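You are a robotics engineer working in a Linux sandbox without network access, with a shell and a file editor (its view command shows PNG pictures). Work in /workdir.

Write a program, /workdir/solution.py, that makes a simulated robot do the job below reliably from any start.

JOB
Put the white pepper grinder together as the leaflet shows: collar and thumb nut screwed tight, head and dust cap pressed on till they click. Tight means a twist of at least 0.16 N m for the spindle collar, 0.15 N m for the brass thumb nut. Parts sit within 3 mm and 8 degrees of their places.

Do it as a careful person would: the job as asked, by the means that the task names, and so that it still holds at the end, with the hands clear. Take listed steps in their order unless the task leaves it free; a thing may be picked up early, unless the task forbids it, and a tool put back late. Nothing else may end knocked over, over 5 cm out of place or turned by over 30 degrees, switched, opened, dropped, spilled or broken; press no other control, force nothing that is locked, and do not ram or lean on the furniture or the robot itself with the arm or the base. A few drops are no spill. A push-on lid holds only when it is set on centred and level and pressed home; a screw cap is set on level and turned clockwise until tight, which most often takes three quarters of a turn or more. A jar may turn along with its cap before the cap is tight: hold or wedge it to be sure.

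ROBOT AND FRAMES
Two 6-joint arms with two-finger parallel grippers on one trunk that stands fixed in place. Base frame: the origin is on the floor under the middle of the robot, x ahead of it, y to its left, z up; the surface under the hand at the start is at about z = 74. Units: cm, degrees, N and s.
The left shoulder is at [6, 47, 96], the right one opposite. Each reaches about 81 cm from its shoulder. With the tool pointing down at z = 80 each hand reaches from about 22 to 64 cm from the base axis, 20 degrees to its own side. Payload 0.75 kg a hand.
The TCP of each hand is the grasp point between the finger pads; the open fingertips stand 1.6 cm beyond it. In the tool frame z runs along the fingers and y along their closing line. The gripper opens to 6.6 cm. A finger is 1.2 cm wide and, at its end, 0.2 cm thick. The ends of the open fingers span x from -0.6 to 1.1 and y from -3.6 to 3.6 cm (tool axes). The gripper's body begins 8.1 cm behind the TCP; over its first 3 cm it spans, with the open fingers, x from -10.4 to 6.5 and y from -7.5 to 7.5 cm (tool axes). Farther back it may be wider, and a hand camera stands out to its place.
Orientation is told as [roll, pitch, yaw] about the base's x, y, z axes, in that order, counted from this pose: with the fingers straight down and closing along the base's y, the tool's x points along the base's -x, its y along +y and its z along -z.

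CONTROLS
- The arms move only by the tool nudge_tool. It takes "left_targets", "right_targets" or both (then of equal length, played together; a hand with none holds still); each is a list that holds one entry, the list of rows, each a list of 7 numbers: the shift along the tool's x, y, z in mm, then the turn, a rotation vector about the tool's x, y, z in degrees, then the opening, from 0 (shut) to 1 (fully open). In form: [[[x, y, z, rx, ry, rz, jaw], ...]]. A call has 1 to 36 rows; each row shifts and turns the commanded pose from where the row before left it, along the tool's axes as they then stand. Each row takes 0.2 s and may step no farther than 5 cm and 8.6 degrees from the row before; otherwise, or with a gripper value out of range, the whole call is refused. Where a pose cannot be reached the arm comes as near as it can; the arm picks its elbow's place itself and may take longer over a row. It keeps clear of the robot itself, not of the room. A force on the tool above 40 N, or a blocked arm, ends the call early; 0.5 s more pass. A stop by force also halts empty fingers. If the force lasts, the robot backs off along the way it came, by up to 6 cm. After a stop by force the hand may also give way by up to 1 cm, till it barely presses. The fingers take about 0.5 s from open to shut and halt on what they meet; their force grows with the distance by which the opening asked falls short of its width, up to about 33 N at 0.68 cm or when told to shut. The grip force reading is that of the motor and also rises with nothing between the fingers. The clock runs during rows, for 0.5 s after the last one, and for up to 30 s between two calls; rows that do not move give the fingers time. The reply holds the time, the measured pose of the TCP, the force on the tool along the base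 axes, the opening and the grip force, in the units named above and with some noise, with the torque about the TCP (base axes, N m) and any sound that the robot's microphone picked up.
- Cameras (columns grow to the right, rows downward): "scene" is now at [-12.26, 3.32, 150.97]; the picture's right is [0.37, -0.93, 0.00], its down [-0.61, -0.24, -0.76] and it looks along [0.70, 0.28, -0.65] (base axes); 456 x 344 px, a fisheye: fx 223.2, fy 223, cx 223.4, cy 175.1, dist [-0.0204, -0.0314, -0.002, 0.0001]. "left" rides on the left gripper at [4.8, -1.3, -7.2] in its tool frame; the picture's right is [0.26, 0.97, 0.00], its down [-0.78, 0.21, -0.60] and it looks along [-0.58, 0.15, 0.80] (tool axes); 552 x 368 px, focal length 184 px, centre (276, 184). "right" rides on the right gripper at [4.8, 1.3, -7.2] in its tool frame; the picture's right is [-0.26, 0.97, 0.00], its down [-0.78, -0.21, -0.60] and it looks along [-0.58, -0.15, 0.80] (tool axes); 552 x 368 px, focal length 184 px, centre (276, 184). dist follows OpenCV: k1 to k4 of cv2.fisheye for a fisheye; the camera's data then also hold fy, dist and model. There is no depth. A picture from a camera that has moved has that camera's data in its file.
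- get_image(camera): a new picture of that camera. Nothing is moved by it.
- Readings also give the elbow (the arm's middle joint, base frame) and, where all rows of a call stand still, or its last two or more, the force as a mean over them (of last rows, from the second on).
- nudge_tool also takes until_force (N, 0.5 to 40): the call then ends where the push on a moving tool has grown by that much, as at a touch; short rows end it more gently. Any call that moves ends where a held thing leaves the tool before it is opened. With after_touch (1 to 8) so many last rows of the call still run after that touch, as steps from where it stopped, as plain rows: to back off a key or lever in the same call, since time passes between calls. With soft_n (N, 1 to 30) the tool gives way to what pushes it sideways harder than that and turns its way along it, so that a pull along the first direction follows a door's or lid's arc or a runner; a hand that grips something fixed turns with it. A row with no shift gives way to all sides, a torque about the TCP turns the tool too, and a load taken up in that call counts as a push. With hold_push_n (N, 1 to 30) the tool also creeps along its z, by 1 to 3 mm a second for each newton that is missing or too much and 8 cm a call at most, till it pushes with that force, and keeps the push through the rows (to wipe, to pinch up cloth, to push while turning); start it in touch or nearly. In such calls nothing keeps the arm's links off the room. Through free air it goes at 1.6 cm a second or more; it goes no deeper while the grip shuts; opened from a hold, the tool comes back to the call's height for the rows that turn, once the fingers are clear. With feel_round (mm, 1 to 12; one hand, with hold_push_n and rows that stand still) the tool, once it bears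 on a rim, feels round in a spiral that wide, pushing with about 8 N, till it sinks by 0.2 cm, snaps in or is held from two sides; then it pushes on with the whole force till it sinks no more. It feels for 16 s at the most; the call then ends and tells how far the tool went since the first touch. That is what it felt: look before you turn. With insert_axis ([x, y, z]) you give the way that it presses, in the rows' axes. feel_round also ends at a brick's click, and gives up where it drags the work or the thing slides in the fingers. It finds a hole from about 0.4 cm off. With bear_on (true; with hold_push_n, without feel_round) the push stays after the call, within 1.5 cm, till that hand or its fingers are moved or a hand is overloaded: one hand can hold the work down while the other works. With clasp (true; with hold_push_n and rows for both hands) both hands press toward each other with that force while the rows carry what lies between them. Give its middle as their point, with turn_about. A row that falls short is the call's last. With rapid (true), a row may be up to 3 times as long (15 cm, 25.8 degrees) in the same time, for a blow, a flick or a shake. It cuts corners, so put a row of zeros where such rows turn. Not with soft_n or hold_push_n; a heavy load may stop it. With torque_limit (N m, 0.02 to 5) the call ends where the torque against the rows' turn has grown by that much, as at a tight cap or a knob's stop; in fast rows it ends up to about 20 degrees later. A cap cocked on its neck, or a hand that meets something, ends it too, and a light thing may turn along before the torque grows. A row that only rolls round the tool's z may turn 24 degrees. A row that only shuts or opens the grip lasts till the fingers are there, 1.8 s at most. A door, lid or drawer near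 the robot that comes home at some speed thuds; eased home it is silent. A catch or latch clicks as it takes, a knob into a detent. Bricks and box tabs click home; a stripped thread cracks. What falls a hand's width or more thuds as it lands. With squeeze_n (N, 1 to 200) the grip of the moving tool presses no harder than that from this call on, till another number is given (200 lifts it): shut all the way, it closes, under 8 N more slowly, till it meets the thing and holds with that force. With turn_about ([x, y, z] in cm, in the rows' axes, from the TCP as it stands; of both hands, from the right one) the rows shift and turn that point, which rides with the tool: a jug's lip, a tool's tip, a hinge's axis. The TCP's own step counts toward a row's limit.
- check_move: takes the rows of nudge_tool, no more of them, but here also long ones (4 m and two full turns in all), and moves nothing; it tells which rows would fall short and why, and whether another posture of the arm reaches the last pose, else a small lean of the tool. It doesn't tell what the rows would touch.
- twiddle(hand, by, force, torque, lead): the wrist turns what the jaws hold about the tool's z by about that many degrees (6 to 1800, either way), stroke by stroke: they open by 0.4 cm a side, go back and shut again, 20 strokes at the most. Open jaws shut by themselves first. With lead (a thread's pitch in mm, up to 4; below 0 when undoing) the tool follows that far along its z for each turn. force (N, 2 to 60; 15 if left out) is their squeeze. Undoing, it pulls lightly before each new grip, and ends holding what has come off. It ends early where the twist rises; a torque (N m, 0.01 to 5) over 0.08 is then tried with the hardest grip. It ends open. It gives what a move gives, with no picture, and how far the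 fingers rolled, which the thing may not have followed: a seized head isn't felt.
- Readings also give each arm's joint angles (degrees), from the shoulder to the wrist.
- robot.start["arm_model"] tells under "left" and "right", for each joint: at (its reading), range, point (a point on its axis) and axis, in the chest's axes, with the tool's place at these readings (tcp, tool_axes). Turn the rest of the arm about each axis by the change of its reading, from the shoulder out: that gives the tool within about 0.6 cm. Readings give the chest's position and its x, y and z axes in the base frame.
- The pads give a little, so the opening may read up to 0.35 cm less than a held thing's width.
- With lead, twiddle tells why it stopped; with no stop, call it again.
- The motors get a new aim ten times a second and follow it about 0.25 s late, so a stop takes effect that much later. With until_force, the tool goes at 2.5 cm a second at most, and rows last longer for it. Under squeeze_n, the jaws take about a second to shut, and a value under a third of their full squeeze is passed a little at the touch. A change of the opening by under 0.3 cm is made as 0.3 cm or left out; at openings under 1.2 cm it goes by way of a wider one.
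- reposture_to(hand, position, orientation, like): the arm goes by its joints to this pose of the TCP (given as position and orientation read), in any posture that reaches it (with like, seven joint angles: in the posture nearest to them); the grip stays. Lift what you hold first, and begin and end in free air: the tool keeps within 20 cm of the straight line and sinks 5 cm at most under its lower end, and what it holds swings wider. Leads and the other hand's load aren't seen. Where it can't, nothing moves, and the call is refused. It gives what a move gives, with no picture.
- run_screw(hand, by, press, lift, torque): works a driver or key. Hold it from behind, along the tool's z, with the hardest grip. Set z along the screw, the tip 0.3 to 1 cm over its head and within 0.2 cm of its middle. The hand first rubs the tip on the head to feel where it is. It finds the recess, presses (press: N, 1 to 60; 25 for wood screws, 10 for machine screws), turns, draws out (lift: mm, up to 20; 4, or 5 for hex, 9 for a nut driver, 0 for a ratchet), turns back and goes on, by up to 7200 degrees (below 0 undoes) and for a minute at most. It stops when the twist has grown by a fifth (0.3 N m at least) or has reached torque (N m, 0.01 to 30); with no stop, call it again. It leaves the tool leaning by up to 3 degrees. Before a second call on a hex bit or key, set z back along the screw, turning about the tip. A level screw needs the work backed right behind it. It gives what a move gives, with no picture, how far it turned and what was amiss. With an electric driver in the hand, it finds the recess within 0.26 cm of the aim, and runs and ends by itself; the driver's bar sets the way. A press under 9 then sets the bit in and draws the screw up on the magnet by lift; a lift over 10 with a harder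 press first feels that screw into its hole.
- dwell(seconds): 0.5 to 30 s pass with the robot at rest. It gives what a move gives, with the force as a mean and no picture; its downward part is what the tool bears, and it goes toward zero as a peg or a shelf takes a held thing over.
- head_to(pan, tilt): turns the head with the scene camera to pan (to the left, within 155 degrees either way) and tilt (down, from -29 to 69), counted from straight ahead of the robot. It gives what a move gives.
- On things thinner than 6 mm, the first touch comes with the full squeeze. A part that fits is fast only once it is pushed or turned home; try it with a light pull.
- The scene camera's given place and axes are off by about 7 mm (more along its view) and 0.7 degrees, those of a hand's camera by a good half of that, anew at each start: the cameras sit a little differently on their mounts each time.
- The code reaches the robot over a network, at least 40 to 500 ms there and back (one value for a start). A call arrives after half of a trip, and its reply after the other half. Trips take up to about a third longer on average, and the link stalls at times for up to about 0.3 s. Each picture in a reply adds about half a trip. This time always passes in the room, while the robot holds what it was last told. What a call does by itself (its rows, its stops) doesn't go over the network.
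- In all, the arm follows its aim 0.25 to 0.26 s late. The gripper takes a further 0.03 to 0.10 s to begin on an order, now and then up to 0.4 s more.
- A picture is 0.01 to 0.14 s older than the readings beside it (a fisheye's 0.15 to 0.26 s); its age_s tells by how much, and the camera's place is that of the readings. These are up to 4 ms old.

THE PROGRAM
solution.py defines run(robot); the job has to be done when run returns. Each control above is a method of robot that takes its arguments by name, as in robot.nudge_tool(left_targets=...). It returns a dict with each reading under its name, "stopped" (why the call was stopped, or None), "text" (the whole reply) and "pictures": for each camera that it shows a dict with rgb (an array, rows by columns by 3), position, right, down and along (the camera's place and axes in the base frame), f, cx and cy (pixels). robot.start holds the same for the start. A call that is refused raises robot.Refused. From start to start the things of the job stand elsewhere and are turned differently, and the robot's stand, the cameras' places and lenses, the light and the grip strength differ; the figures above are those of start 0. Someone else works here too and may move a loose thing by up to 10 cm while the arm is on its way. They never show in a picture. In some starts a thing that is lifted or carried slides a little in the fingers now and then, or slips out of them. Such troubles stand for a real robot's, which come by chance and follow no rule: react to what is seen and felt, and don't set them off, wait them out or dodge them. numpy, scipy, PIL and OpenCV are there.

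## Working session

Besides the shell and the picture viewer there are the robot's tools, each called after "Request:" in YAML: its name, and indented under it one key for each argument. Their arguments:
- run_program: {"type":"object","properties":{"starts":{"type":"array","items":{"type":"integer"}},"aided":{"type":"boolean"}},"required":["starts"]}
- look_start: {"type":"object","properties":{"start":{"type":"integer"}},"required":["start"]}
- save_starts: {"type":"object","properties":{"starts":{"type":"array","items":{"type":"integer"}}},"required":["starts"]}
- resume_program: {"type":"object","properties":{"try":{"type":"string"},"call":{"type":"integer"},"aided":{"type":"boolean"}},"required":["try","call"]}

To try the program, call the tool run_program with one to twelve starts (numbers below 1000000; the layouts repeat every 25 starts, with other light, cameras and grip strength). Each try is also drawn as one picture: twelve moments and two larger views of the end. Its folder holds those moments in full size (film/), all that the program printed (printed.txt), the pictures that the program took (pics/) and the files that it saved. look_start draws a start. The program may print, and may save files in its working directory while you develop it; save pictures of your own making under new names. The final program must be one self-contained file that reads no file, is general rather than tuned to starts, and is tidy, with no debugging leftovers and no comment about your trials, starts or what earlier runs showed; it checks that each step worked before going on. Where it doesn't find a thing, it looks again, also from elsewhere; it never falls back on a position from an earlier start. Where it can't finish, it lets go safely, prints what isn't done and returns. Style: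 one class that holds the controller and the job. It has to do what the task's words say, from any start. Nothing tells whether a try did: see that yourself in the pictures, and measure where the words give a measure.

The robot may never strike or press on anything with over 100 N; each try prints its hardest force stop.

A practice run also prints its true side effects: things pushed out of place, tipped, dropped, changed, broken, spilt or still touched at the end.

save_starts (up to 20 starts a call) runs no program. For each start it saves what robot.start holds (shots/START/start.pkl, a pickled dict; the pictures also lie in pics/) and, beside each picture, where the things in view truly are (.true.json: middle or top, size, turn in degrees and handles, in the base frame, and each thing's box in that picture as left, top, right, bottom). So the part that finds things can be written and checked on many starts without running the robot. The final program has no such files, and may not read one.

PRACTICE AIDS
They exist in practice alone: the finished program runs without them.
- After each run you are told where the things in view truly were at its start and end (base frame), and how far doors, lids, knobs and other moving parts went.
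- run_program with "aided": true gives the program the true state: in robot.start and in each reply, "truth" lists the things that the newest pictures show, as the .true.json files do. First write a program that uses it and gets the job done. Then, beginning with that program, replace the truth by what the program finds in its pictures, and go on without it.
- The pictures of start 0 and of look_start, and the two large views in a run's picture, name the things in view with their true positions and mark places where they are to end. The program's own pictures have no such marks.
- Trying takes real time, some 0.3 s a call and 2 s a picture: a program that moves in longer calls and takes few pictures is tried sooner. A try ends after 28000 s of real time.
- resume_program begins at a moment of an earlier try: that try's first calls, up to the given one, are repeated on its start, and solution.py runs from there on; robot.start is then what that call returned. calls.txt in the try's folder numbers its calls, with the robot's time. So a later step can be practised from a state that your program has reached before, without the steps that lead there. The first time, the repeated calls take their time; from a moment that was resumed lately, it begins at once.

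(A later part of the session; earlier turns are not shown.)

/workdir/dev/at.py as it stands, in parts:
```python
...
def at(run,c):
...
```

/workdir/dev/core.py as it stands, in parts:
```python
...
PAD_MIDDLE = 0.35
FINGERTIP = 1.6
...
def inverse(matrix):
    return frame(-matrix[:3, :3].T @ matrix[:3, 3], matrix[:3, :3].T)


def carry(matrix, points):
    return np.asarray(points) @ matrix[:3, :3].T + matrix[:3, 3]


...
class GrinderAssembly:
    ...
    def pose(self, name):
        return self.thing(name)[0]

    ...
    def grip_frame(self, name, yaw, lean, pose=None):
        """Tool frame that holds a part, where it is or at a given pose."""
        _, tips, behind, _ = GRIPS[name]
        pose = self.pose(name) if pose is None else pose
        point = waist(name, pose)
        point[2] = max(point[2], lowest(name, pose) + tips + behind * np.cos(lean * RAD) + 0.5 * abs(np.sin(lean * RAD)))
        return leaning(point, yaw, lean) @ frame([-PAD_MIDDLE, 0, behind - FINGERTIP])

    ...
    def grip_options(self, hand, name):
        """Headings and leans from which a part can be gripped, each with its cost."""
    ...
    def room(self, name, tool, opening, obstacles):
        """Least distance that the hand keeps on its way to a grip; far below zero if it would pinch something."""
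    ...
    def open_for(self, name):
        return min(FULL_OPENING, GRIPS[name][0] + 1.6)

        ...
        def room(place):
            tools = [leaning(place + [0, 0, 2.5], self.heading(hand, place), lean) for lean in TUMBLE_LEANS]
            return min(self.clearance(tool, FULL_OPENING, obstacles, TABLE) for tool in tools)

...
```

```bash
cd /workdir; cat dev/hook.py dev/build.py dev/at.py dev/gt.py; ls runs/042_start302 | head -30
```

```text
import pickle, time, sys
np.set_printoptions(precision=2, suppress=True, linewidth=200)
class Logged:
    def __init__(s, robot):
        s.r = robot; s.start = robot.start; s.Refused = robot.Refused; s.log = [('start', {}, robot.start)]; s.truth = {}; s.note(robot.start)
    def note(s, o):
        for t in o.get('truth') or []: s.truth[t['name']] = t
    def __getattr__(s, n):
        def f(**k):
            o = getattr(s.r, n)(**k); s.log.append((n, k, o)); s.note(o); return o
        return f
    def save(s):
        pickle.dump(s.log, open('log.pkl', 'wb'))
NAMES={'spindle collar':'collar','ring burr':'ring','cone burr':'cone','coil spring':'spring','grinder head':'head','brass thumb nut':'nut','dust cap':'cap','white pepper jar':'jar'}
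class Dev(GrinderAssembly):
    pics=0; base=0
    def true(s,n):
        for k,t in s.robot.truth.items():
            if NAMES.get(k)==n: return np.r_[t['centre'][:2],t['foot_top_z'][0]],t['tilt'],t['yaw'],t['foot_top_z'][1]
    def picture(s,hand):
        s.view=super().picture(hand); s.view['fits']={}; return s.view
    def measure(s,view,name,pose=None,spread=None):
        f=super().measure(view,name,pose,spread)
        if f and pose is None: view['fits'][name]=f
        return f
    def snap(s):
        return pickle.dumps({k:v for k,v in s.__dict__.items() if k not in('robot','solid','rims','finger','view','snaps')})
    def look(s,hand,seek=()):
        d=s.snap(); f=super().look(hand,seek); s.shot(s.view); s.keep(d,hand,seek,f,sys._getframe(1).f_code.co_name,sys._getframe(2).f_code.co_name)
        s.log('look',hand,'v%d'%(s.pics-1),' '.join('%s%s %.2f/%.0f/%.2f'%('' if f.get(n) else '!',n,x['quality'],x['surprise'],x.get('agree',0)) for n,x in s.view['fits'].items())); return f
    def spot(s,view,name,ground=None):
        o=super().spot(view,name,ground); t=s.true(name); s.log('spot',name,'%.2f'%o[0],o[1] is not None and o[1][:3,3],t and t[:2]); return o
    def log(s,*a):
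        with open('trace.txt','a') as f: print('c%d'%s.ncall(),*a,file=f)
    def rel(s,n):
        a,b=s.true(n),s.true('jar')
        return (a[0]-b[0],a[1],'jar',b[0],b[1]) if a and b else None
    def call(s,control,**k):
        o=super().call(control,**k); e=s.extra()
        if e or o['stopped']: s.log('EVENT',control,[x for x in k if x.endswith('targets')],e,o['left_force'],o['right_force'])
        return o
    def attempt(s,step,*a):
        o=super().attempt(step,*a)
        if not o: s.log('TROUBLE in',step.__name__,a); print('  at c%d'%s.ncall())
        return o
    def fit(s,n):
        s.check(n+str(s.ncall()),False); s.log('=== FIT',n); super().fit(n); s.log('=== DONE',n,s.rel(n))
    def take(s,h,n):
        o=super().take(h,n); t=s.true(n); s.log('take',h,n,o,s.reading[h+'_grip_width'],s.reading[h+'_grip_force'],s.pose(n)[:3,3],t and t[:2]); return o
    def choose_grip(s,*a):
        o=super().choose_grip(*a); s.log('grip',a[:2],o and np.array(o)); return o
    def inspect(s,h,n):
        s.ws=[]; s.k=len(s.ways_to_rest(n,ground_under(n,s.pose(n)))); o=super().inspect(h,n); P=s.pose(n); k=s.k; W=np.array(s.ws).reshape(-1,k,2); M=W[...,1].sum(0); b=M.argmax()
        s.log('inspect',h,n,o,'views',len(W),'tilt %.0f yaw %.0f'%(np.arccos(P[2,2])/RAD,np.arctan2(P[1,2],P[0,2])/RAD),waist(n,P),'clar',W[:,b,0],'merits',M.round(1),'TRUE',s.true(n)); s.shot(s.view); return o
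    def weigh(s,v,n,q):
        if not len(s.ws)%s.k: s.keep(s.snap(),v['hand'],(),{},'inspect','')
        o=super().weigh(v,n,q); s.ws.append(o[1:]); return o
    def rise(s,h,*a):
        if a: s.log('DETOUR',h,sys._getframe(2).f_code.co_name)
        super().rise(h,*a)
    def keep(s,d,hand,seek,f,by,by2):
        o=[e for e in s.robot.log if e[0]=='get_image'][-1][2]['pictures'][hand]
        with open('snaps.bin','ab') as file: pickle.dump(dict(state=d,hand=hand,seek=list(seek),png=cv2.imencode('.png',np.asarray(o['rgb']))[1],shot={a:b for a,b in o.items() if a!='rgb'},call=s.ncall(),v=s.pics-1,truth=dict(s.robot.truth),found=f,by=by,by2=by2,tag=getattr(s,'tag',None)),file)
    def accept(s,v,n,f):
        f['agree']=s.agreement(v,n,f['pose']).mean() if n!='jar' else 0; return super().accept(v,n,f)
    def align(s,h,n,z):
        super().align(h,n,z); s.log('aligned',n,s.in_stack(n),s.rel(n))
    def lower(s,h,n,foot):
        o=super().lower(h,n,foot); s.log('lower',n,'to %.2f'%(foot[2]-74),s.in_stack(n),s.reading[h+'_force']); return o
    def push_home(s,h,n):
        c=len(s.robot.log); super().push_home(h,n); F=[o[h+'_force'] for m,k,o in s.robot.log[c:] if m=='nudge_tool']
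        s.log('push',n,s.clicked(),F); s.note('%s:%s%.0f'%(n,'snap' if s.clicked() else 'NOSNAP',max(f[2] for f in F)))
    def sits(s,h,n,*z):
        o=None
        try: o=super().sits(h,n,*z); return o
        finally: s.log('sits',n,o,z,s.in_stack(n),'tilt %.0f'%(np.arccos(min(1,s.pose(n)[2,2]))/RAD),s.rel(n))
    def note(s,t): s.__dict__.setdefault('notes',[]).append(t)
    def tighten(s,h,n,idle,room):
        c=len(s.robot.log); p=super().tighten(h,n,idle,room)
        s.log('tighten',n,'idle %.2f peak %.2f'%(idle,p),[(o[h+'_torque'][2],o[OTHER[h]+'_torque'][2],o[h+'_grip_width']) for _,_,o in s.robot.log[c:]]); s.note('%s:%.2f'%(n,p)); return p
    def screwing_frame(s,h,n,*a):
        a1,b=s.true(n),s.true('jar'); s.log('stroke',n,s.in_stack(n),s.rel(n),a1 and b and (a1[2]-b[2]+180)%360-180); return super().screwing_frame(h,n,*a)
    def shot(s,v):
        sc=2; im=cv2.resize(np.clip(v['rgb'],0,255).astype('u1')[...,::-1],None,fx=sc,fy=sc,interpolation=cv2.INTER_CUBIC)
        for n in s.known():
            if np.linalg.norm(s.relation(v['hand'],n)[0][:3,3])>36: continue
            X,_=s.edges(v,n,s.pose(n))
            if len(X):
                for u in (project(v,carry(s.relation(v['hand'],n)[0],X))[0]+.5)*sc: im[int(u[1]),int(u[0])]=(0,255,255)
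        im=im[::-1,::-1].copy()
        txt='%d %s c%d '%(s.pics,v['hand'],s.ncall())+' '.join('%s %.2f/%.0f'%(n,f['quality'],f['surprise']) for n,f in v.get('fits',{}).items())
        cv2.putText(im,txt,(160,190),0,.55,(0,255,0),1); cv2.imwrite('v%03d.jpg'%s.pics,im,[cv2.IMWRITE_JPEG_QUALITY,93]); s.pics+=1
    def ncall(s): return s.base+len(s.robot.log)-1
    def check(s,tag,say=True):
        d={k:v for k,v in s.__dict__.items() if k not in('robot','view')}; d['base']=s.ncall()
        pickle.dump((d,s.robot.truth),open('ck_%s.pkl'%tag,'wb'))
        if say: print('CK',tag,s.ncall())
    @staticmethod
    def restore(r,path):
        g=Dev.__new__(Dev); d,t=pickle.load(open('/workdir/runs/'+path,'rb')); g.__dict__.update(d); g.robot=r; g.finger=ConvexHull(FINGER_HULL).equations; g.__dict__.setdefault('rims',np.zeros(PLAN.shape[:2],bool)); g.lens=g.__dict__.pop('mount',None) or g.lens; r.truth={**t,**r.truth}; return g
    def report(s,tag,*names):
        o=s.reading; out=[tag,'c%d v%d'%(s.ncall(),s.pics-1)]
        for n in names:
            P=s.pose(n); t=s.true(n); out.append('%s est %s tilt %s true %s %s yaw %s'%(n,P[:3,3],np.round(P[:2,2]/RAD,1),t[0],t[1],t[2]) if t else n+' ?')
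        print(*out)
    def state_line(s,h):
        o=s.reading; print('  ',h[0],'tcp',s.tool(h)[:3,3],'F',o[h+'_force'],'T',o[h+'_torque'],'w',o[h+'_grip_width'],o[h+'_grip_force'],'stop',o['stopped'],s.extra())
    def extra(s):
        return [l for l in s.reading['text'].split('\n') if not l.startswith(('stops so far','left_','right_','time:','chest','head pan','left joints','right joints'))]
import sys,os
D='/workdir/dev/'
rd=lambda n: open(D+n+'.py').read()
core=rd('p1').replace('#@SHAPES\n',rd('p0')+'\n')+''.join(rd(p) for p in ('p2','p3','p4') if os.path.exists(D+p+'.py'))
open(D+'core.py','w').write(core)
if len(sys.argv)>1:
    open('/workdir/solution.py','w').write(core+(rd('tail') if sys.argv[1]=='final' else rd('hook')+''.join(rd(a) for a in sys.argv[1:])))
from sn import *
def at(run,c):
    last=None; white=None; rims=np.zeros(PLAN.shape[:2],bool)
    for s in snaps(run):
        if s['call']<=c:
            last=s
            if s['seek'] or s['by']=='inspect':
                g=load(s); g.rims=rims; white=white or g.white; g.white=white; g.map_rims(g.picture(s['hand']))
    g=load(last); g.rims=rims; g.white=white; L=pickle.load(open('/workdir/runs/'+run+'/log.pkl','rb'))
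    o=[e[2] for e in L[:c+1] if 'left_position' in e[2]][-1]; g.reading=o
    for h in HANDS: g.joints[h]=g.read_joints(h,g.read_pose(h))
    return g,L
from at import *
def table(g,hand,name):
    obstacles = g.obstacles(name); own=g.surface([name]); ground = TRAY_RIM if lowest(name, g.pose(name)) > TABLE + 0.2 else TABLE
    R=[]
    for cost, swing, yaw, lean in g.grip_options(hand, name):
        tool = g.grip_frame(name, yaw, lean); way = [g.before_grip(name, tool, d) for d in (0, 2, 4, 7, 10)]
        a = min(g.clearance(pose, g.open_for(name), obstacles, ground) for pose in way); b=g.clearance(tool, GRIPS[name][0], obstacles, ground); c=g.clearance(tool, 0, own, ground, fingers=False) + 0.5
        room=min(a,b,c); P=[g.posture(hand,p) for p in (way[0],way[-1])]
        R.append((cost - 2 * min(room, 1.2) - 6 * min(room, 0.3),cost,yaw,lean,a,b,c,P[0],P[1] is not None))
    for r in sorted(R,key=lambda r:r[0])[:14]: print(hand,np.array(r[:7]),r[7] is not None and r[7].round(),r[8])
if __name__=='__main__':
  g,L=at('036_start225',172); print(g.pose('nut')[:3,3])
  c=PLAN[g.rims]-g.pose('nut')[:2,3]; c=c[np.linalg.norm(c,axis=1)<3]@turn([0,0,13])[:2,:2]; print(c[:,1].min(),c[:,1].max(),len(c))
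  table(g,'right','nut')
  print()
  for run,c,n in (('036_start229',209,'cone'),):
    g,L=at(run,c); g.assume(n,resting(n,[55.5,11.2,74.4],73,90),[0]*6); print(run,waist(n,g.pose(n)),tilt_and_yaw(g.pose(n)),n in g.unsure); table(g,'left',n)
calls.txt
ck_collar47.pkl
ck_cone229.pkl
ck_head340.pkl
ck_head427.pkl
ck_head459.pkl
ck_head491.pkl
ck_head523.pkl
ck_jar18.pkl
ck_ring286.pkl
ck_spring168.pkl
film
film.png
log.pkl
pics
printed.txt
snaps.bin
solution.py
trace.txt
v000.jpg
v001.jpg
v002.jpg
v003.jpg
v004.jpg
v005.jpg
v006.jpg
v007.jpg
v008.jpg
v009.jpg
v010.jpg
```

```bash
cd /workdir; awk -F'[c ]' '{n=$2+0} n>=372 && n<=470' runs/042_start302/trace.txt | cut -c1-260; cat runs/042_start302/printed.txt | tail -20; cat dev/full.py; cat dev/sn.py
```

```text
c372 look right v114 head 0.55/0/0.71 cone 0.35/1/0.35 ring 0.58/4/0.60 collar 0.38/4/0.69
c373 look left v115 cone 0.57/1/0.38 ring 0.65/1/0.65 collar 0.50/1/0.42 head 0.48/1/0.73 jar 0.52/1/0.00
c378 look right v116 head 0.56/0/0.72 ring 0.59/3/0.71 collar 0.40/1/0.67
c379 look left v117 ring 0.64/1/0.71 cone 0.59/1/0.44 collar 0.54/1/0.39 head 0.54/2/0.65 jar 0.59/1/0.00
c379 aligned head [ 0.05  0.05 15.51] (array([ 0. ,  0. , 15.4]), 1, 'jar', array([33.3,  1. , 74. ]), 0)
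c380 lower head to 14.14 [ 0.06 -0.09 14.1 ] [0.9, 0.8, 4.9]
c382 look right v118 cone 0.86/0/0.67 head 0.48/1/0.68 collar 0.45/3/0.63 jar 0.27/2/0.00
c383 look left v119 ring 0.75/2/0.75 head 0.52/2/0.51 collar 0.51/2/0.34 jar 0.53/1/0.00
c383 aligned head [-0.01 -0.07 11.35] (array([ 0. , -0.1, 11.1]), 1, 'jar', array([33.3,  1. , 74. ]), 0)
c384 lower head to 10.64 [ 0.04 -0.01 11.02] [-2.6, -2.7, 8.3]
c388 look right v120 cone 0.76/1/0.90 head 0.67/2/0.85 collar 0.44/2/0.68
c389 look left v121 head 0.71/3/0.51 collar 0.54/1/0.41 jar 0.59/0/0.00
c389 sits head True (10.28, 10.8) [ 0.02  0.02 11.04] tilt 3 (array([-0.1, -0.1, 10.8]), 4, 'jar', array([33.3,  0.9, 74. ]), 0)
c391 look right v122 cone 0.68/0/0.78 !ring 0.34/5/0.69 head 0.67/2/0.81 collar 0.46/1/0.55
c402 EVENT nudge_tool ['right_targets'] ['stopped in row 3 (right hand): the force on the tool passed its limit at 40 N (the readings are from after the stop); the commanded pose is now the measured one'] [-0.9, -0.4, -0.1] [-5.1, -8.9, -0.3]
c404 push head False [[-11.5, -20.3, -2.7], [13.6, 21.8, 0.8], [6.6, 10.6, -0.2], [6.0, 8.4, 7.9], [-10.8, -17.8, -2.8], [6.8, 13.0, 16.4], [0.6, 2.1, 14.0], [-8.9, -13.4, 13.2], [-1.0, -0.1, 20.5], [-6.5, -12.1, 19.2], [3.7, 6.4, 30.9], [-5.1, -8.9, -0.3], [0
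c405 look left v123 head 0.69/1/0.51 collar 0.49/2/0.37 jar 0.55/1/0.00
c407 look left v124 collar 0.46/2/0.53 head 0.58/0/0.66 jar 0.39/1/0.00
c409 look left v125 collar 0.51/2/0.64 head 0.54/2/0.63 jar 0.46/4/0.00
c414 grip ('right', 'head') None
c414 take right head False 3.28 0.0 [32.96  0.45 85.  ] (array([33.3,  0.7, 84.6]), 6)
c414 TROUBLE in fit ('head',)
c427 === FIT head
c427 grip ('left', 'head') None
c427 grip ('right', 'head') None
c429 look right v126 cone 0.75/0/0.55 head 0.67/1/0.65 collar 0.43/1/0.45 jar 0.51/1/0.00
c432 look right v127 head 0.48/2/0.36 collar 0.51/0/0.24 jar 0.37/1/0.00
c434 look left v128 cone 0.74/0/0.84 ring 0.45/2/0.65 head 0.65/9/0.82 collar 0.58/2/0.65 jar 0.01/0/0.00
c435 look right v129 head 0.47/2/0.38 collar 0.43/2/0.25 jar 0.32/1/0.00
c437 look left v130 cone 0.71/1/0.76 ring 0.40/3/0.61 head 0.68/1/0.79 collar 0.52/3/0.61
c438 look right v131 head 0.44/2/0.37 collar 0.44/1/0.20 jar 0.36/1/0.00
c438 sits head False (10.28, 10.8) [ 0.01  0.04 11.05] tilt 6 (array([-0.1, -0.2, 10.6]), 6, 'jar', array([33.4,  0.9, 74. ]), 0)
c439 look right v132 head 0.42/1/0.36 collar 0.45/1/0.26 jar 0.33/1/0.00
c441 look right v133 collar 0.36/10/0.30 !head 0.27/14/0.38 jar 0.28/1/0.00
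c443 look right v134 collar 0.40/4/0.38 !head 0.33/13/0.46 jar 0.30/2/0.00
c446 grip ('left', 'head') None
c446 take left head False 6.58 0.1 [33.13  0.24 85.06] (array([33.3,  0.8, 84.6]), 6)
c446 TROUBLE in fit ('head',)
c459 === FIT head
c459 grip ('left', 'head') None
c459 grip ('right', 'head') None
c461 look right v135 cone 0.76/0/0.56 head 0.68/1/0.66 collar 0.46/0/0.44 jar 0.51/1/0.00
c464 look right v136 head 0.52/2/0.39 collar 0.48/1/0.29 jar 0.35/2/0.00
c466 look left v137 cone 0.79/0/0.76 ring 0.45/1/0.70 head 0.67/3/0.82 collar 0.59/1/0.66 jar 0.01/0/0.00
c467 look right v138 head 0.45/3/0.38 collar 0.47/1/0.24 jar 0.30/0/0.00
c469 look left v139 cone 0.77/0/0.76 ring 0.40/2/0.65 head 0.67/0/0.78 collar 0.55/2/0.62
c470 look right v140 head 0.50/3/0.41 collar 0.45/1/0.27 jar 0.36/0/0.00
c470 sits head False (10.28, 10.8) [ 0.01  0.04 11.11] tilt 6 (array([-0.1, -0.2, 10.6]), 7, 'jar', array([33.4,  1. , 74. ]), 0)
the head cannot be taken off again
  at c414
the head cannot be taken off again
  at c446
the head cannot be taken off again
  at c478
the head cannot be taken off again
  at c510
the head cannot be taken off again
  at c542
Not done: head, nut, cap
collar:0.58 head:NOSNAP31 grip 29.8
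def run(robot):
    r = Logged(robot); g = Dev(r)
    try: g.assemble()
    finally:
        r.log=[(n,k,{a:b for a,b in o.items() if a!='pictures'} if i>40 else o) for i,(n,k,o) in enumerate(r.log)]; r.save()
        print(*getattr(g,'notes',[]),'grip',max(o.get('left_grip_force',0) for _,_,o in r.log))
from off import *
import glob
cv2.setNumThreads(1)
_g=None
def snaps(run):
    run='/workdir/runs/'+run
    if os.path.exists(run+'/snaps.pkl'):
        for v,s in enumerate(pickle.load(open(run+'/snaps.pkl','rb'))): s['v']=v; s['run']=run; yield s
        return
    f=open(run+'/snaps.bin','rb')
    try:
        while 1: s=pickle.load(f); s['run']=run; yield s
    except EOFError: pass
def load(s,cls=GrinderAssembly):
    """Returns the program in the state before this look, with robot.get_image giving the look's picture."""
    global _g
    f=Fake()
    if _g is None:
        f.start=pickle.load(open('/workdir/runs/030_start131/log.pkl','rb'))[0][2]; _g=GrinderAssembly(f).__dict__
    g=cls.__new__(cls); g.__dict__.update(pickle.loads(pickle.dumps({k:v for k,v in _g.items() if k not in('robot','solid')}))); g.solid=_g['solid']
    g.__dict__.update(pickle.loads(s['state'])); g.robot=f
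    for n in g.parent: g.fallen.setdefault(n,g.pose(n)[2,2]<.7)
    rgb=cv2.imdecode(s['png'],1) if 'png' in s else cv2.imread(s['file'])[...,::-1]
    f.next={'pictures':{s['hand']:dict(s['shot'],rgb=rgb)}}
    return g
def true(s,n):
    for k,t in s['truth'].items():
        if NAMES.get(k)==n: return t
def crop(g,v,n,pose=None,r=None,size=200,edges=True):
    pose=g.pose(n) if pose is None else pose; cam=inverse(g.camera(v['hand'])[0]); c=carry(cam,waist(n,pose)); u=project(v,c)[0]
    r=r or (SHAPES[n]['patch'][0]*1.5+.6+(n=='collar')*2.5); sc=size/2/(r*v['f']/c[2])
    M=np.array([[-sc,0,size/2+sc*u[0]],[0,-sc,size/2+sc*u[1]]]); im=cv2.warpAffine(np.clip(v['rgb']*1.2,0,255).astype('u1')[...,::-1],M,(size,size),flags=cv2.INTER_CUBIC)
    if edges:
        X,_=g.edges(v,n,pose)
        if len(X):
            for p in project(v,carry(cam@pose,X))[0]@M[:,:2].T+M[:,2]:
                if 0<=p.min() and p.max()<size-1: im[int(p[1]+.5),int(p[0]+.5)]=(0,255,255)
    return im
```

```bash
cd /workdir; cat dev/p2.py
```

```text
    # -------------------------------------------------------------- estimates

    def thing(self, name):
        """Frame of a part or of a tool, and its twists per term of the state."""
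        if name in HANDS:
            tool, _, per_term = self.calibrated(name, self.joints[name])
            return tool, per_term
        if self.parent[name]:
            base, per_term = self.thing(self.parent[name])
        else:
            base, per_term = np.eye(4), np.zeros((6, len(self.state)))
        pose = base @ self.anchor[name] @ small_motion(self.state[self.slots[name]])
        per_term[:, self.slots[name]] = twists(pose)
        return pose, per_term

    def pose(self, name):
        return self.thing(name)[0]

    def root(self, name):
        """The part that a part is mounted on, or that part itself."""
        return self.root(self.parent[name]) if self.parent[name] in SHAPES else name

    def footing(self, name):
        """A part's frame, or a level frame under it if it is not upright."""
        pose = self.pose(name)
        return frame(ground_under(name, pose)) if self.fallen[name] else pose

    def known(self):
        return [name for name in self.parent if self.root(name) not in self.lost]

    def held(self, hand):
        return next((name for name in self.parent if self.parent[name] == hand), None)

    def camera(self, hand):
        tool, per_term = self.thing(hand)
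        mount = self.lens[hand]
        lens = tool @ frame(mount[:3, 3]) @ small_motion(self.term(hand, "mount"))
        per_term[:, self.slots[hand, "mount"]] = twists(lens)
        return lens @ frame(axes=mount[:3, :3]), per_term

    def assume(self, name, pose, spread, parent=None):
        """Begins the estimate of a part anew, fixed to the world, a tool or another part."""
        self.anchor[name] = inverse(self.pose(parent)) @ pose if parent else pose
        self.parent[name] = parent
        if parent not in HANDS:
            self.fallen[name] = pose[2, 2] < 0.98
        self.lost.discard(name)
        slot = self.slots[name]
        self.state[slot], self.cov[slot], self.cov[:, slot] = 0, 0, 0
        self.cov[slot, slot] = np.diag(np.square(spread))

    def stand(self, name, spread=0.3):
        """Takes a part as standing on the table, near where it was thought to be."""
        self.assume(name, frame([*self.pose(name)[:2, 3], TABLE]), [spread, spread, 0.02, 0.1, 0.1, 0])

    def loosen(self, name, spread):
        slot = self.slots[name]
        self.cov[slot, slot] += np.diag(np.square(spread))

    def distrust(self):
        """Allows for a false sighting having spoilt the calibration, and drops the parts that were only glimpsed."""
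        for hand in HANDS:
            for key in ("base", "joint", "sag"):
                self.loosen((hand, key), np.multiply(CALIBRATION[key], 0.25))
        self.lost |= self.unsure

    def age(self, hand):
        """Lets the local part of the calibration fade with the way that the arm has gone."""
        way = np.linalg.norm((self.joints[hand] - self.seen_at[hand]) * [1, 1, 0.7, 0.5, 0.5, 0.3])
        kept = np.exp(-way / 25)
        slot = self.slots[hand, "local"]
        self.state[slot] *= kept
        self.cov[slot] *= kept
        self.cov[:, slot] *= kept
        self.cov[slot, slot] += np.diag(np.square(CALIBRATION["local"])) * (1 - kept ** 2)
        self.seen_at[hand] = self.joints[hand]

    # ---------------------------------------------------------------- seeing

    def picture(self, hand):
        shot = self.robot.get_image(camera=hand)["pictures"][hand]
        for each in HANDS:
            self.age(each)
        view = {"hand": hand, "f": shot["f"], "centre": np.array([shot["cx"], shot["cy"]]) - 0.5,
                "rgb": np.asarray(shot["rgb"], np.float32), "blurred": {}}
        view["rgb"] = view["rgb"] * (128 / self.table_colour(view))
        soft = self.blurred(view, 0.8)
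        yellow = (soft[..., :2].min(2) - soft[..., 2]) / (soft.max(2) + 15)
        view["corns"] = dict(view, rgb=500 * yellow.clip(0.03, 0.22)[..., None], blurred={})
        return view

    def table_colour(self, view):
        """Colour of the bare table in this camera, by which its pictures are balanced; the trays are darker."""
        hand = view["hand"]
        camera = self.camera(hand)[0]
        points = np.mgrid[20:72:1.0, -45:45:1.0, TABLE:TABLE + 1].reshape(3, -1).T
        pixels, seen = project(view, carry(inverse(camera), points))
        seen[seen] = ~self.behind_fingers(points[seen], camera[:3, 3])
        if seen.sum() > 300:
            colours = sample(view["rgb"], pixels[seen])
            bright = colours.sum(1)
            balanced = colours / self.white.setdefault(hand, np.median(colours[bright >= np.percentile(bright, 70)], axis=0))
            bare = (balanced.min(1) > 0.87 * balanced.max(1)) & (bright > 0.5 * np.percentile(bright, 90))
            if bare.sum() > 300:
                self.white[hand] = np.median(colours[bare], axis=0)
        return self.white.get(hand, np.full(3, 128, np.float32))

    def blurred(self, view, sigma):
        sigma = round(sigma * 2.5) / 2.5
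        if sigma not in view["blurred"]:
            view["blurred"][sigma] = cv2.GaussianBlur(view["rgb"], (0, 0), sigma).reshape(view["rgb"].shape)
        return view["blurred"][sigma]

    def behind_fingers(self, points, eye):
        hidden = np.zeros(len(points), bool)
        for hand in HANDS:
            to_tool = inverse(self.tool(hand))
            gap = np.array([0, self.reading[hand + "_grip_width"] / 2, 0])
            for mirror in ([1, 1, 1], [1, -1, 1]):
                near = self.finger[:, :3] @ (carry(to_tool, eye) * mirror - gap) + self.finger[:, 3]
                far = (carry(to_tool, points) * mirror - gap) @ self.finger[:, :3].T + self.finger[:, 3]
                crossing = near / (near - far + 1e-12)
                enter = np.where(far < near, crossing, 0).max(1).clip(0)
                leave = np.where(far > near, crossing, 1).min(1).clip(None, 1)
                hidden |= enter < leave
        return hidden

    def behind_part(self, name, pose, points, eye, or_before=False):
        """Which points a part at this pose hides from the eye."""
        points, eye = carry(inverse(pose), points), carry(inverse(pose), eye)
        radius, height = np.max(SHAPES[name]["outline"], axis=0)
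        reach, rays = np.hypot(radius, height / 2), unit(eye - points)
        along = (([0, 0, height / 2] - points) * rays).sum(1)
        steps = along[:, None] + np.arange(-reach, reach, 0.06)
        trace = points[:, None] + rays[:, None] * steps[..., None]
        cells = np.stack([np.hypot(trace[..., 0], trace[..., 1]), trace[..., 2] + 0.5], -1) * 50
        solid = cv2.remap(self.solid[name], cells.astype(np.float32), None, cv2.INTER_NEAREST)
        return ((solid > 0) & ((steps > 0.04) | or_before)).any(1)

    def occluders(self, name, pose):
        """Poses of the parts that may hide a part at this pose; a stack that is lost goes along with it."""
        poses = {other: self.pose(other) for other in self.known()}
        if name in self.parent and self.root(name) in self.lost:
            motion = pose @ inverse(self.pose(name))
            poses.update({other: motion @ self.pose(other) for other in self.parent if self.root(other) == self.root(name)})
        return {**poses, name: pose}

    def visible(self, view, name, pose, points, outline_only=False):
        """Which points of a part, given in its own frame, the camera can see."""
        camera = self.camera(view["hand"])[0]
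        points = carry(pose, points)
        seen = project(view, carry(inverse(camera), points))[1]
        seen &= ~self.behind_fingers(points, camera[:3, 3])
        for other, place in self.occluders(name, pose).items():
            if seen.any():
                seen[seen] = ~self.behind_part(other, place, points[seen], camera[:3, 3], outline_only and other == name)
        return seen

    def edges(self, view, name, pose, more_rings=()):
        """Points and tangents of a part's visible edges, in its own frame."""
        shape = SHAPES[name]
        outline = np.array(shape["outline"], float)
        eye = carry(inverse(pose), self.camera(view["hand"])[0][:3, 3])
        per_cm = view["f"] / np.linalg.norm(eye) / 3
        points, tangents = [], []
        for radius, height in [*outline[shape["rings"]], *more_rings]:
            points.append(circle(radius, height, int(np.clip(2 * np.pi * radius * per_cm, 12, 64))))
            tangents.append(unit(np.cross([0, 0, 1], points[-1])))
        for corner in shape["sides"]:
            (radius, height), (widening, rise) = outline[corner], outline[corner + 1] - outline[corner]
            cosine = (radius + widening / rise * (eye[2] - height)) / np.hypot(*eye[:2])
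            if abs(cosine) < 0.95:
                count = int(np.clip(rise * per_cm * np.hypot(*eye[:2]) / np.linalg.norm(eye), 2, 14))
                for angle in np.arctan2(eye[1], eye[0]) + np.arccos(cosine) * np.array([-1, 1]):
                    outward = np.array([np.cos(angle), np.sin(angle), 0])
                    side = outward * widening + [0, 0, rise]
                    points.append(outward * radius + [0, 0, height] + np.outer((np.arange(count) + 0.5) / count, side))
                    tangents.append(np.tile(unit(side), (count, 1)))
        points, tangents = np.vstack(points), np.vstack(tangents)
        seen = self.visible(view, name, pose, points, outline_only=name == "jar")
        return points[seen], tangents[seen]

    def edge_geometry(self, view, relative, points, tangents):
        """Pixels and normals of edge points, and their shift per small motion of the thing."""
        local = carry(relative, points)
        pixels = project(view, local)[0]
        along = unit(project(view, local + 0.01 * tangents @ relative[:3, :3].T)[0] - pixels)
        normals = np.c_[-along[:, 1], along[:, 0]]
        slope = np.c_[normals, -(normals * local[:, :2]).sum(1) / local[:, 2]] * view["f"] / local[:, 2:]
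        slope = slope @ relative[:3, :3]
        return pixels, normals, np.c_[slope, np.cross(points, slope) * RAD]

    def edge_offsets(self, view, pixels, normals, window, sigma):
        """Distance along each normal to the likeliest edge in the picture, and its weight."""
        steps = np.arange(-window - 1, window + 1.01, 0.5)
        lines = pixels[:, None] + normals[:, None] * steps[:, None]
        beside = 2 * sigma * np.c_[normals[:, 1], -normals[:, 0]][:, None]
        profile = sum(sample(self.blurred(view, sigma), lines + k * beside) for k in (-1, 0, 1)) / 3
        contrast = np.linalg.norm(profile[:, 2:] - profile[:, :-2], axis=2) * sigma / 0.8
        before, here, after, steps = contrast[:, :-2], contrast[:, 1:-1], contrast[:, 2:], steps[2:-2]
        merit = ((here >= after) & (here > before)) * np.minimum(here, 25) * np.exp(-(steps / window) ** 2)
        best = np.arange(len(pixels)), merit.argmax(1)
        refine = (before - after)[best] / ((before - 2 * here + after)[best] - 1e-9)
        offsets = steps[best[1]] + 0.25 * refine.clip(-1, 1)
        weights = (merit[best] > 2) * np.minimum(here[best] / 12, 1) / (1 + (4 * offsets / window) ** 2)
        return offsets, weights

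    def best_match(self, view, relative, points, tangents, cov, sigma):
        """Searches the poses that the covariance allows for the one whose edges show best."""
        image = self.blurred(view, max(sigma, 1.2))
        normals = self.edge_geometry(view, relative, points, tangents)[1]
        values, vectors = np.linalg.eigh(cov)
        root = vectors * np.sqrt(values.clip(0))
        random = np.random.default_rng(0)
        draws = np.vstack([np.zeros(6), 1.4 * random.standard_normal((1500, 6))])
        for scatter in (0.45, 0.25, 0.12, 0):
            motions = draws @ root.T
            moved = points + motions[:, None, :3] + np.cross(motions[:, None, 3:] * RAD, points)
            pixels = project(view, carry(relative, moved))[0]
            contrast = np.linalg.norm(sample(image, pixels + normals) - sample(image, pixels - normals), axis=2)
            merit = (contrast / (contrast + 14)).mean(1) - 0.004 * (draws ** 2).sum(1)
            elite = draws[np.argsort(-merit)[:12]]
            draws = np.vstack([elite, np.repeat(elite, 30, 0) + scatter * random.standard_normal((360, 6))])
        return root @ elite[0]

    def refine(self, view, relative, edges_at, motion, cov, sigma):
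        """Fits a thing's small motion to the edges; gives it, its information and the fit's quality."""
        for window in (4, 3, 3, 2, 2):
            if window != 3:
                points, tangents = edges_at(motion)
            if len(points) < 10:
                return motion, np.zeros((6, 6)), np.zeros(6), 0
            pixels, normals, slope = self.edge_geometry(view, relative @ small_motion(motion), points, tangents)
            offsets, weights = self.edge_offsets(view, pixels, normals, window * max(1, sigma / 1.4), sigma)
            information = slope.T @ (slope * weights[:, None]) / sigma ** 2
            pull = slope.T @ (offsets * weights) / sigma ** 2 + information @ motion
            motion = cov @ np.linalg.solve(np.eye(6) + information @ cov, pull)
        return motion, information, pull, weights.mean()

    def relation(self, hand, name):
        """A thing's frame in a camera's, and its small motion per term of the state."""
        (pose, thing_terms), (camera, camera_terms) = self.thing(name), self.camera(hand)
        return inverse(camera) @ pose, np.linalg.solve(twists(pose), thing_terms - camera_terms)

    def absorb(self, per_term, information, pull, floor):
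        """Kalman update by a measured small motion, known no better than the floor allows."""
        spread = per_term @ self.cov @ per_term.T + np.diag(np.square(floor))
        gain = self.cov @ per_term.T @ np.linalg.inv(np.eye(6) + information @ spread)
        self.state += gain @ pull
        self.cov -= gain @ information @ per_term @ self.cov
        self.cov = (self.cov + self.cov.T) / 2

    def calibrate_mount(self, view):
        """Finds the camera's place on the hand from the outline of the open fingers."""
        hand, points, tangents, inside = view["hand"], [], [], []
        gap = np.array([0, self.reading[hand + "_grip_width"] / 2, 0])
        for mirror in ([1, 1, 1], [1, -1, 1]):
            for first, last, count in FINGER_EDGES:
                side = np.subtract(last, first)
                points.append((first + gap + np.outer((np.arange(count) + 0.7) / (count + 0.4), side)) * mirror)
                tangents.append(np.tile(unit(side) * mirror, (count, 1)))
                inside.append(np.tile((gap + [0, 0.3, 0]) * mirror, (count, 1)))
        points, tangents, inside = np.vstack(points), np.vstack(tangents), np.vstack(inside)
        relative = self.relation(hand, hand)[0]
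        pixels, normals, _ = self.edge_geometry(view, relative, points, tangents)
        normals *= np.sign(((pixels - project(view, carry(relative, inside))[0]) * normals).sum(1))[:, None]
        brightness, shift = np.log(self.blurred(view, 0.8).mean(2) + 10), np.zeros(3)
        for step, count, width in ((0.12, 13, 2.5), (0.04, 4, 1.5)):
            shifts = shift + step * np.mgrid[(slice(-count, count + 1),) * 3].reshape(3, -1).T
            pixels = project(view, carry(relative, points + shifts[:, None]))[0]
            contrast = sample(brightness, pixels + width * normals) - sample(brightness, pixels - width * normals)
            shift = shifts[contrast.clip(-0.2, 0.5).mean(1).argmax()]
        self.term(hand, "mount")[:3] -= shift
        relative, per_term = self.relation(hand, hand)
        _, information, pull, quality = self.refine(view, relative, lambda motion: (points, tangents), np.zeros(6),
                                                    per_term @ self.cov @ per_term.T, 0.8)
        self.absorb(per_term, information, pull, [0.01, 0.01, 0.02, 0.2, 0.2, 0.2])
        return quality

    def measure(self, view, name, pose=None, spread=None):
        """Fits a part's edges near its estimate, or near a given pose; None if too little of it can show."""
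        view = view["corns"] if name == "jar" else view
        if pose is None:
            pose, (relative, per_term) = self.pose(name), self.relation(view["hand"], name)
        else:
            relative, per_term = inverse(self.camera(view["hand"])[0]) @ pose, None
        cov = per_term @ self.cov @ per_term.T if spread is None else np.diag(np.square(spread))
        points, tangents = self.edges(view, name, pose)
        if len(points) < (30 if self.parent.get(name) == OTHER[view["hand"]] else 14):
            return None
        distance = np.linalg.norm(relative[:3, 3])
        sigma = max(0.8, SHAPES[name].get("grain", 0) * view["f"] / distance)
        floor = np.array([0.002 * distance] * 3 + [0.7, 0.7, 0]) * sigma / 0.8
        cov = cov + np.diag(floor ** 2)
        motion = self.best_match(view, relative, points, tangents, cov, sigma)
        motion, information, pull, quality = self.refine(
            view, relative, lambda motion: self.edges(view, name, pose @ small_motion(motion)), motion, cov, sigma)
        return {"quality": quality, "surprise": motion @ np.linalg.solve(cov + 1e-9 * np.eye(6), motion),
                "pose": pose @ small_motion(motion), "update": (per_term, information, pull, floor)}

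    def ways_to_rest(self, name, place):
        """Poses in which a part can rest at a place: on the ground, and on or against a rim that runs there."""
        radius = SHAPES[name]["patch"][0]
        ways = [(place[2], tilt) for tilt in (0, *TILTS[name])]
        if self.rims[np.linalg.norm(PLAN - place[:2], axis=2) < radius + 0.6].any():
            slant = np.arcsin(min(0.7 / radius, 0.7)) / RAD
            for end in {0, 180} & {0, *TILTS[name]}:
                ways += [(TRAY_RIM, end), (place[2], abs(end - slant))]
        return [resting(name, [*place[:2], height], tilt, yaw)
                for height, tilt in ways for yaw in range(0, 360 if tilt % 180 else 1, 30)]

    def measure_resting(self, view, name, guess):
        """Fits a part that rests on the ground as in a guess; gives the fit's quality and pose."""
        fit = self.measure(view, name, guess, on_ground(guess, 0.2 + 0.2 * SHAPES[name]["patch"][0]))
        if not fit:
            return 0, guess
        tilt, yaw = tilt_and_yaw(fit["pose"])
        if level(guess) or lying(guess) or level(fit["pose"]):
            tilt = tilt_and_yaw(guess)[0]
        place = [*waist(name, fit["pose"])[:2], lowest(name, guess)]
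        return fit["quality"], resting(name, place, tilt, yaw)

    def agreement(self, view, name, pose):
        """From -1 to 1 for each visible edge point of a part, how well the picture's lines run along it."""
        coils = SHAPES[name].get("coils", ())
        points, tangents = self.edges(view, name, pose, coils)
        if len(points) < 10:
            return np.zeros(1)
        pixels, normals, _ = self.edge_geometry(view, inverse(self.camera(view["hand"])[0]) @ pose, points, tangents)
        down, right = np.gradient(self.blurred(view, 0.4 if coils else 0.8), axis=(0, 1))
        tensor = np.dstack([product.mean(2) for product in (right ** 2, down ** 2, right * down)])
        (xx, yy, xy), (x, y) = sample(cv2.GaussianBlur(tensor, (0, 0), 1), pixels).T, normals.T
        return ((xx - yy) * (x ** 2 - y ** 2) + 4 * xy * x * y) / (xx + yy + 10)

    def hollow(self, view, name, pose):
        """From -1 to 1, how dark the opening in a part's foot is, as far as it faces the camera."""
        relative = inverse(self.camera(view["hand"])[0]) @ pose
        pixels = project(view, carry(relative, circle(SHAPES[name]["outline"][0][0] / 2, 0, 12)))[0]
        facing = max(0, unit(relative[:3, 3]) @ relative[:3, 2])
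        return facing * (1 - 2 * ramp(sample(view["rgb"], pixels).max(1).mean() / (0.25 + facing), 55, 112))

    # -------------------------------------------------------------- searching

    def trays(self, view):
        """Mask of the teal and the purple tray, with all that stands on them."""
        if "trays" not in view:
            soft = self.blurred(view, 1.2)
            red, green, blue = np.moveaxis(soft / (soft.max(2, keepdims=True) + 25), 2, 0)
            view["trays"] = np.zeros(red.shape, np.uint8)
            for coloured in (np.minimum(green, blue) - red > 0.17, (blue - green > 0.15) & (red - green > 0.04)):
                coloured = cv2.morphologyEx(np.uint8(coloured), cv2.MORPH_OPEN, np.ones((3, 3)))
                patches = cv2.findContours(coloured, cv2.RETR_EXTERNAL, cv2.CHAIN_APPROX_SIMPLE)[0]
                patches = [patch for patch in patches if cv2.contourArea(patch) > 250]
                if patches:
                    cv2.fillConvexPoly(view["trays"], cv2.convexHull(np.vstack(patches)), 1)
        return view["trays"]

    def plan_view(self, view, image, height):
        """A level grid over the table, an image's values on it, and where the camera sees it."""
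        camera = self.camera(view["hand"])[0]
        grid = np.dstack([PLAN, np.full(PLAN.shape[:2], height)])
        pixels, seen = project(view, carry(inverse(camera), grid))
        seen &= np.linalg.norm(grid - camera[:3, 3], axis=2) < 42
        seen[seen] = ~self.behind_fingers(grid[seen], camera[:3, 3])
        return grid, sample(image, pixels) * seen, seen

    def map_rims(self, view):
        """Notes where the trays' rims run, as far as the picture shows it."""
        _, low, seen_low = self.plan_view(view, self.trays(view), TABLE + 0.5)
        _, high, seen_high = self.plan_view(view, self.trays(view), TRAY_RIM)
        seen = cv2.erode(np.uint8(seen_low & seen_high), np.ones((9, 9))) > 0
        inside = low & high
        self.rims[seen] = (inside > cv2.erode(inside, disc(1)))[seen]

    def likeness(self, view, name):
        """How much each pixel has the colour of a part."""
        soft = self.blurred(view, 0.8)
        bright = soft.max(2) + 15
        if name == "head":
            return ramp((soft[..., 0] - soft[..., 1:].max(2)) / bright, 0.15, 0.35)
        if name in ("nut", "jar"):
            yellow = (soft[..., :2].min(2) - soft[..., 2]) / bright
            return ramp(yellow, 0.15, 0.35) if name == "nut" else ramp(yellow, 0.06, 0.15)
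        grey = 1 - ramp(np.ptp(soft, axis=2) / bright, 0.15, 0.3)
        if name == "collar":
            return grey * (1 - ramp(bright, 60, 85))
        # The other parts are as grey as the table: there they show only by their sharp edges.
        fine = np.log(bright) - cv2.GaussianBlur(np.log(bright), (0, 0), 2)
        fine = np.sqrt(cv2.GaussianBlur(fine ** 2, (0, 0), 1))
        sharp = ramp(fine / max(0.008, 2.5 * np.median(fine)), 1, 2.5)
        sharp *= cv2.erode(np.uint8((grey > 0.5) & (bright > 50)), disc(5))
        reach = int(2.1 * SHAPES[name]["patch"][0] ** 2) + 3
        filled = cv2.erode(cv2.dilate(sharp, disc(reach)), disc(reach + 2))
        return grey * np.maximum(filled, cv2.erode(self.trays(view), np.ones((5, 5))))

    def blobs(self, view, name, likeness, ground):
        """Places over the ground where the picture has a patch of a part's colour and size."""
        radius, middle = SHAPES[name]["patch"]
        camera = self.camera(view["hand"])[0]
        grid, plan, seen = self.plan_view(view, likeness, ground + middle)
        plan = cv2.GaussianBlur(plan, (0, 0), radius / 0.45) - cv2.GaussianBlur(plan, (0, 0), radius / 0.2)
        peaks = (plan == cv2.dilate(plan, np.ones((7, 7)))) & (plan > 0.1) & seen
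        places = grid[peaks][np.argsort(-plan[peaks])]
        for decoy in self.decoys:
            places = places[np.linalg.norm(places[:, :2] - decoy, axis=1) > 1.5]
        for other in self.known():
            if other != name and len(places):
                pose = self.pose(other)
                apart = np.linalg.norm(places[:, :2] - pose[:2, 3], axis=1) > SHAPES[other]["patch"][0] + radius / 2
                places = places[(apart | (pose[2, 3] > 79)) & ~self.behind_part(other, pose, places, camera[:3, 3])]
        return places[:5]

    def values_at(self, view, image, name, pose, points):
        """An image's values at those points, given in a part's frame, that the camera can see."""
        points = carry(pose, points[self.visible(view, name, pose, points)])
        pixels = project(view, carry(inverse(self.camera(view["hand"])[0]), points))[0]
        return sample(image, pixels) if len(pixels) else np.zeros(0)

    def colour_match(self, view, name, pose, likeness):
        """By how much a part's surface has more of its colour than the ground around it, if both show."""
        camera = self.camera(view["hand"])[0]
        middle = carry(pose, [0, 0, length(name) / 2])
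        around = middle * [1, 1, 0] + circle(SHAPES[name]["patch"][0] + 0.9, TRAY_FLOOR, 24)
        everything = np.vstack([carry(pose, faces(name))[::4], around])
        free = project(view, carry(inverse(camera), everything))[1] & ~self.behind_fingers(everything, camera[:3, 3])
        inside = self.values_at(view, likeness, name, pose, faces(name))
        outside = self.values_at(view, likeness, name, pose, carry(inverse(pose), around))
        if min(len(inside), len(outside)) < 6:
            return 0
        return (inside.mean() - np.sqrt(np.mean(outside ** 2))) * ramp(free.mean(), 0.6, 0.95)

    def support(self, view, place):
        """Height of the ground under a place."""
        pixels = project(view, carry(inverse(self.camera(view["hand"])[0]), [[*place[:2], TRAY_RIM - 0.5]]))[0]
        return TRAY_FLOOR if sample(self.trays(view), pixels).all() else TABLE

    def spot(self, view, name, ground=None):
        """The best pose for a part anywhere in a picture, on the table, a tray or a given level, and its score."""
        likeness = self.likeness(view, name)
        best = 0, None
        for place in self.blobs(view, name, likeness, ground or TRAY_FLOOR):
            guesses = self.ways_to_rest(name, [*place[:2], ground or self.support(view, place)])
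            for guess in guesses if name in self.unsure else guesses[:1]:
                quality, pose = self.measure_resting(view, name, guess)
                score = quality and quality * self.colour_match(view, name, pose, likeness)
                if score > best[0]:
                    best = score, pose
        return best
```

```bash
cd /workdir; cat > /tmp/t1.py <<'E'
from at import *
for c,hand in ((414,'right'),(446,'left')):
    g,L=at('042_start302',c)
    name='head'
    print(c,hand,g.fallen,g.pose(name)[:3,3],g.parent)
    obstacles=g.obstacles(name)
    for cost,swing,yaw,lean in list(g.grip_options(hand,name)):
        if swing>16: continue
        tool=g.grip_frame(name,yaw,lean)
        opening=g.open_for(name)
        between = np.abs(carry(inverse(tool), obstacles) - [PAD_MIDDLE, 0, 0]) < [0.4, opening / 2, FINGERTIP]
        print(round(swing),lean,g.room(name,tool,opening,obstacles),between.all(1).sum(), obstacles[between.all(1)][:2])
E
PYTHONPATH=$PYTHONPATH:/workdir/dev python /tmp/t1.py | cut -c1-200 | head -40
```

```text
414 right {'collar': np.False_, 'jar': np.False_, 'ring': np.False_, 'cone': np.False_, 'spring': np.False_, 'head': np.False_, 'nut': np.False_, 'cap': np.False_} [32.96  0.43 85.  ] {'collar': 'jar'
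15 20 -inf 56 [[31.5   1.33 87.42]
 [33.89 -1.06 87.42]]
15 25 -inf 58 [[31.5   1.33 87.42]
 [33.89 -1.06 87.42]]
15 30 -inf 57 [[31.5   1.33 87.42]
 [31.26  0.46 87.41]]
15 12 -inf 61 [[31.5   1.33 87.42]
 [33.89 -1.06 87.42]]
15 38 -inf 48 [[31.26  0.46 87.41]
 [33.01 -1.29 87.41]]
15 0 -inf 70 [[31.5   1.33 87.42]
 [33.89 -1.06 87.42]]
15 46 -inf 46 [[31.26  0.46 87.41]
 [31.5  -0.42 87.41]]
15 -15 -inf 68 [[32.14  1.97 87.42]
 [34.53 -0.42 87.42]]
15 -30 -inf 67 [[32.14  1.97 87.42]
 [34.53 -0.42 87.42]]
0 20 -inf 54 [[31.26  0.46 87.41]
 [33.89 -1.06 87.42]]
0 25 -inf 50 [[31.26  0.46 87.41]
 [33.89 -1.06 87.42]]
0 30 -inf 54 [[31.26  0.46 87.41]
 [33.89 -1.06 87.42]]
0 12 -inf 61 [[31.5   1.33 87.42]
 [34.53 -0.42 87.42]]
0 38 -inf 54 [[31.26  0.46 87.41]
 [31.5  -0.42 87.41]]
0 0 -inf 69 [[31.5   1.33 87.42]
 [34.53 -0.42 87.42]]
0 46 -inf 44 [[31.26  0.46 87.41]
 [31.5  -0.42 87.41]]
0 -15 -inf 69 [[31.5   1.33 87.42]
 [34.53 -0.42 87.42]]
0 -30 -inf 63 [[33.09  0.23 85.49]
 [34.76  0.46 87.42]]
15 20 -inf 56 [[31.26  0.46 87.41]
 [34.53 -0.42 87.42]]
15 25 -inf 56 [[31.26  0.46 87.41]
```

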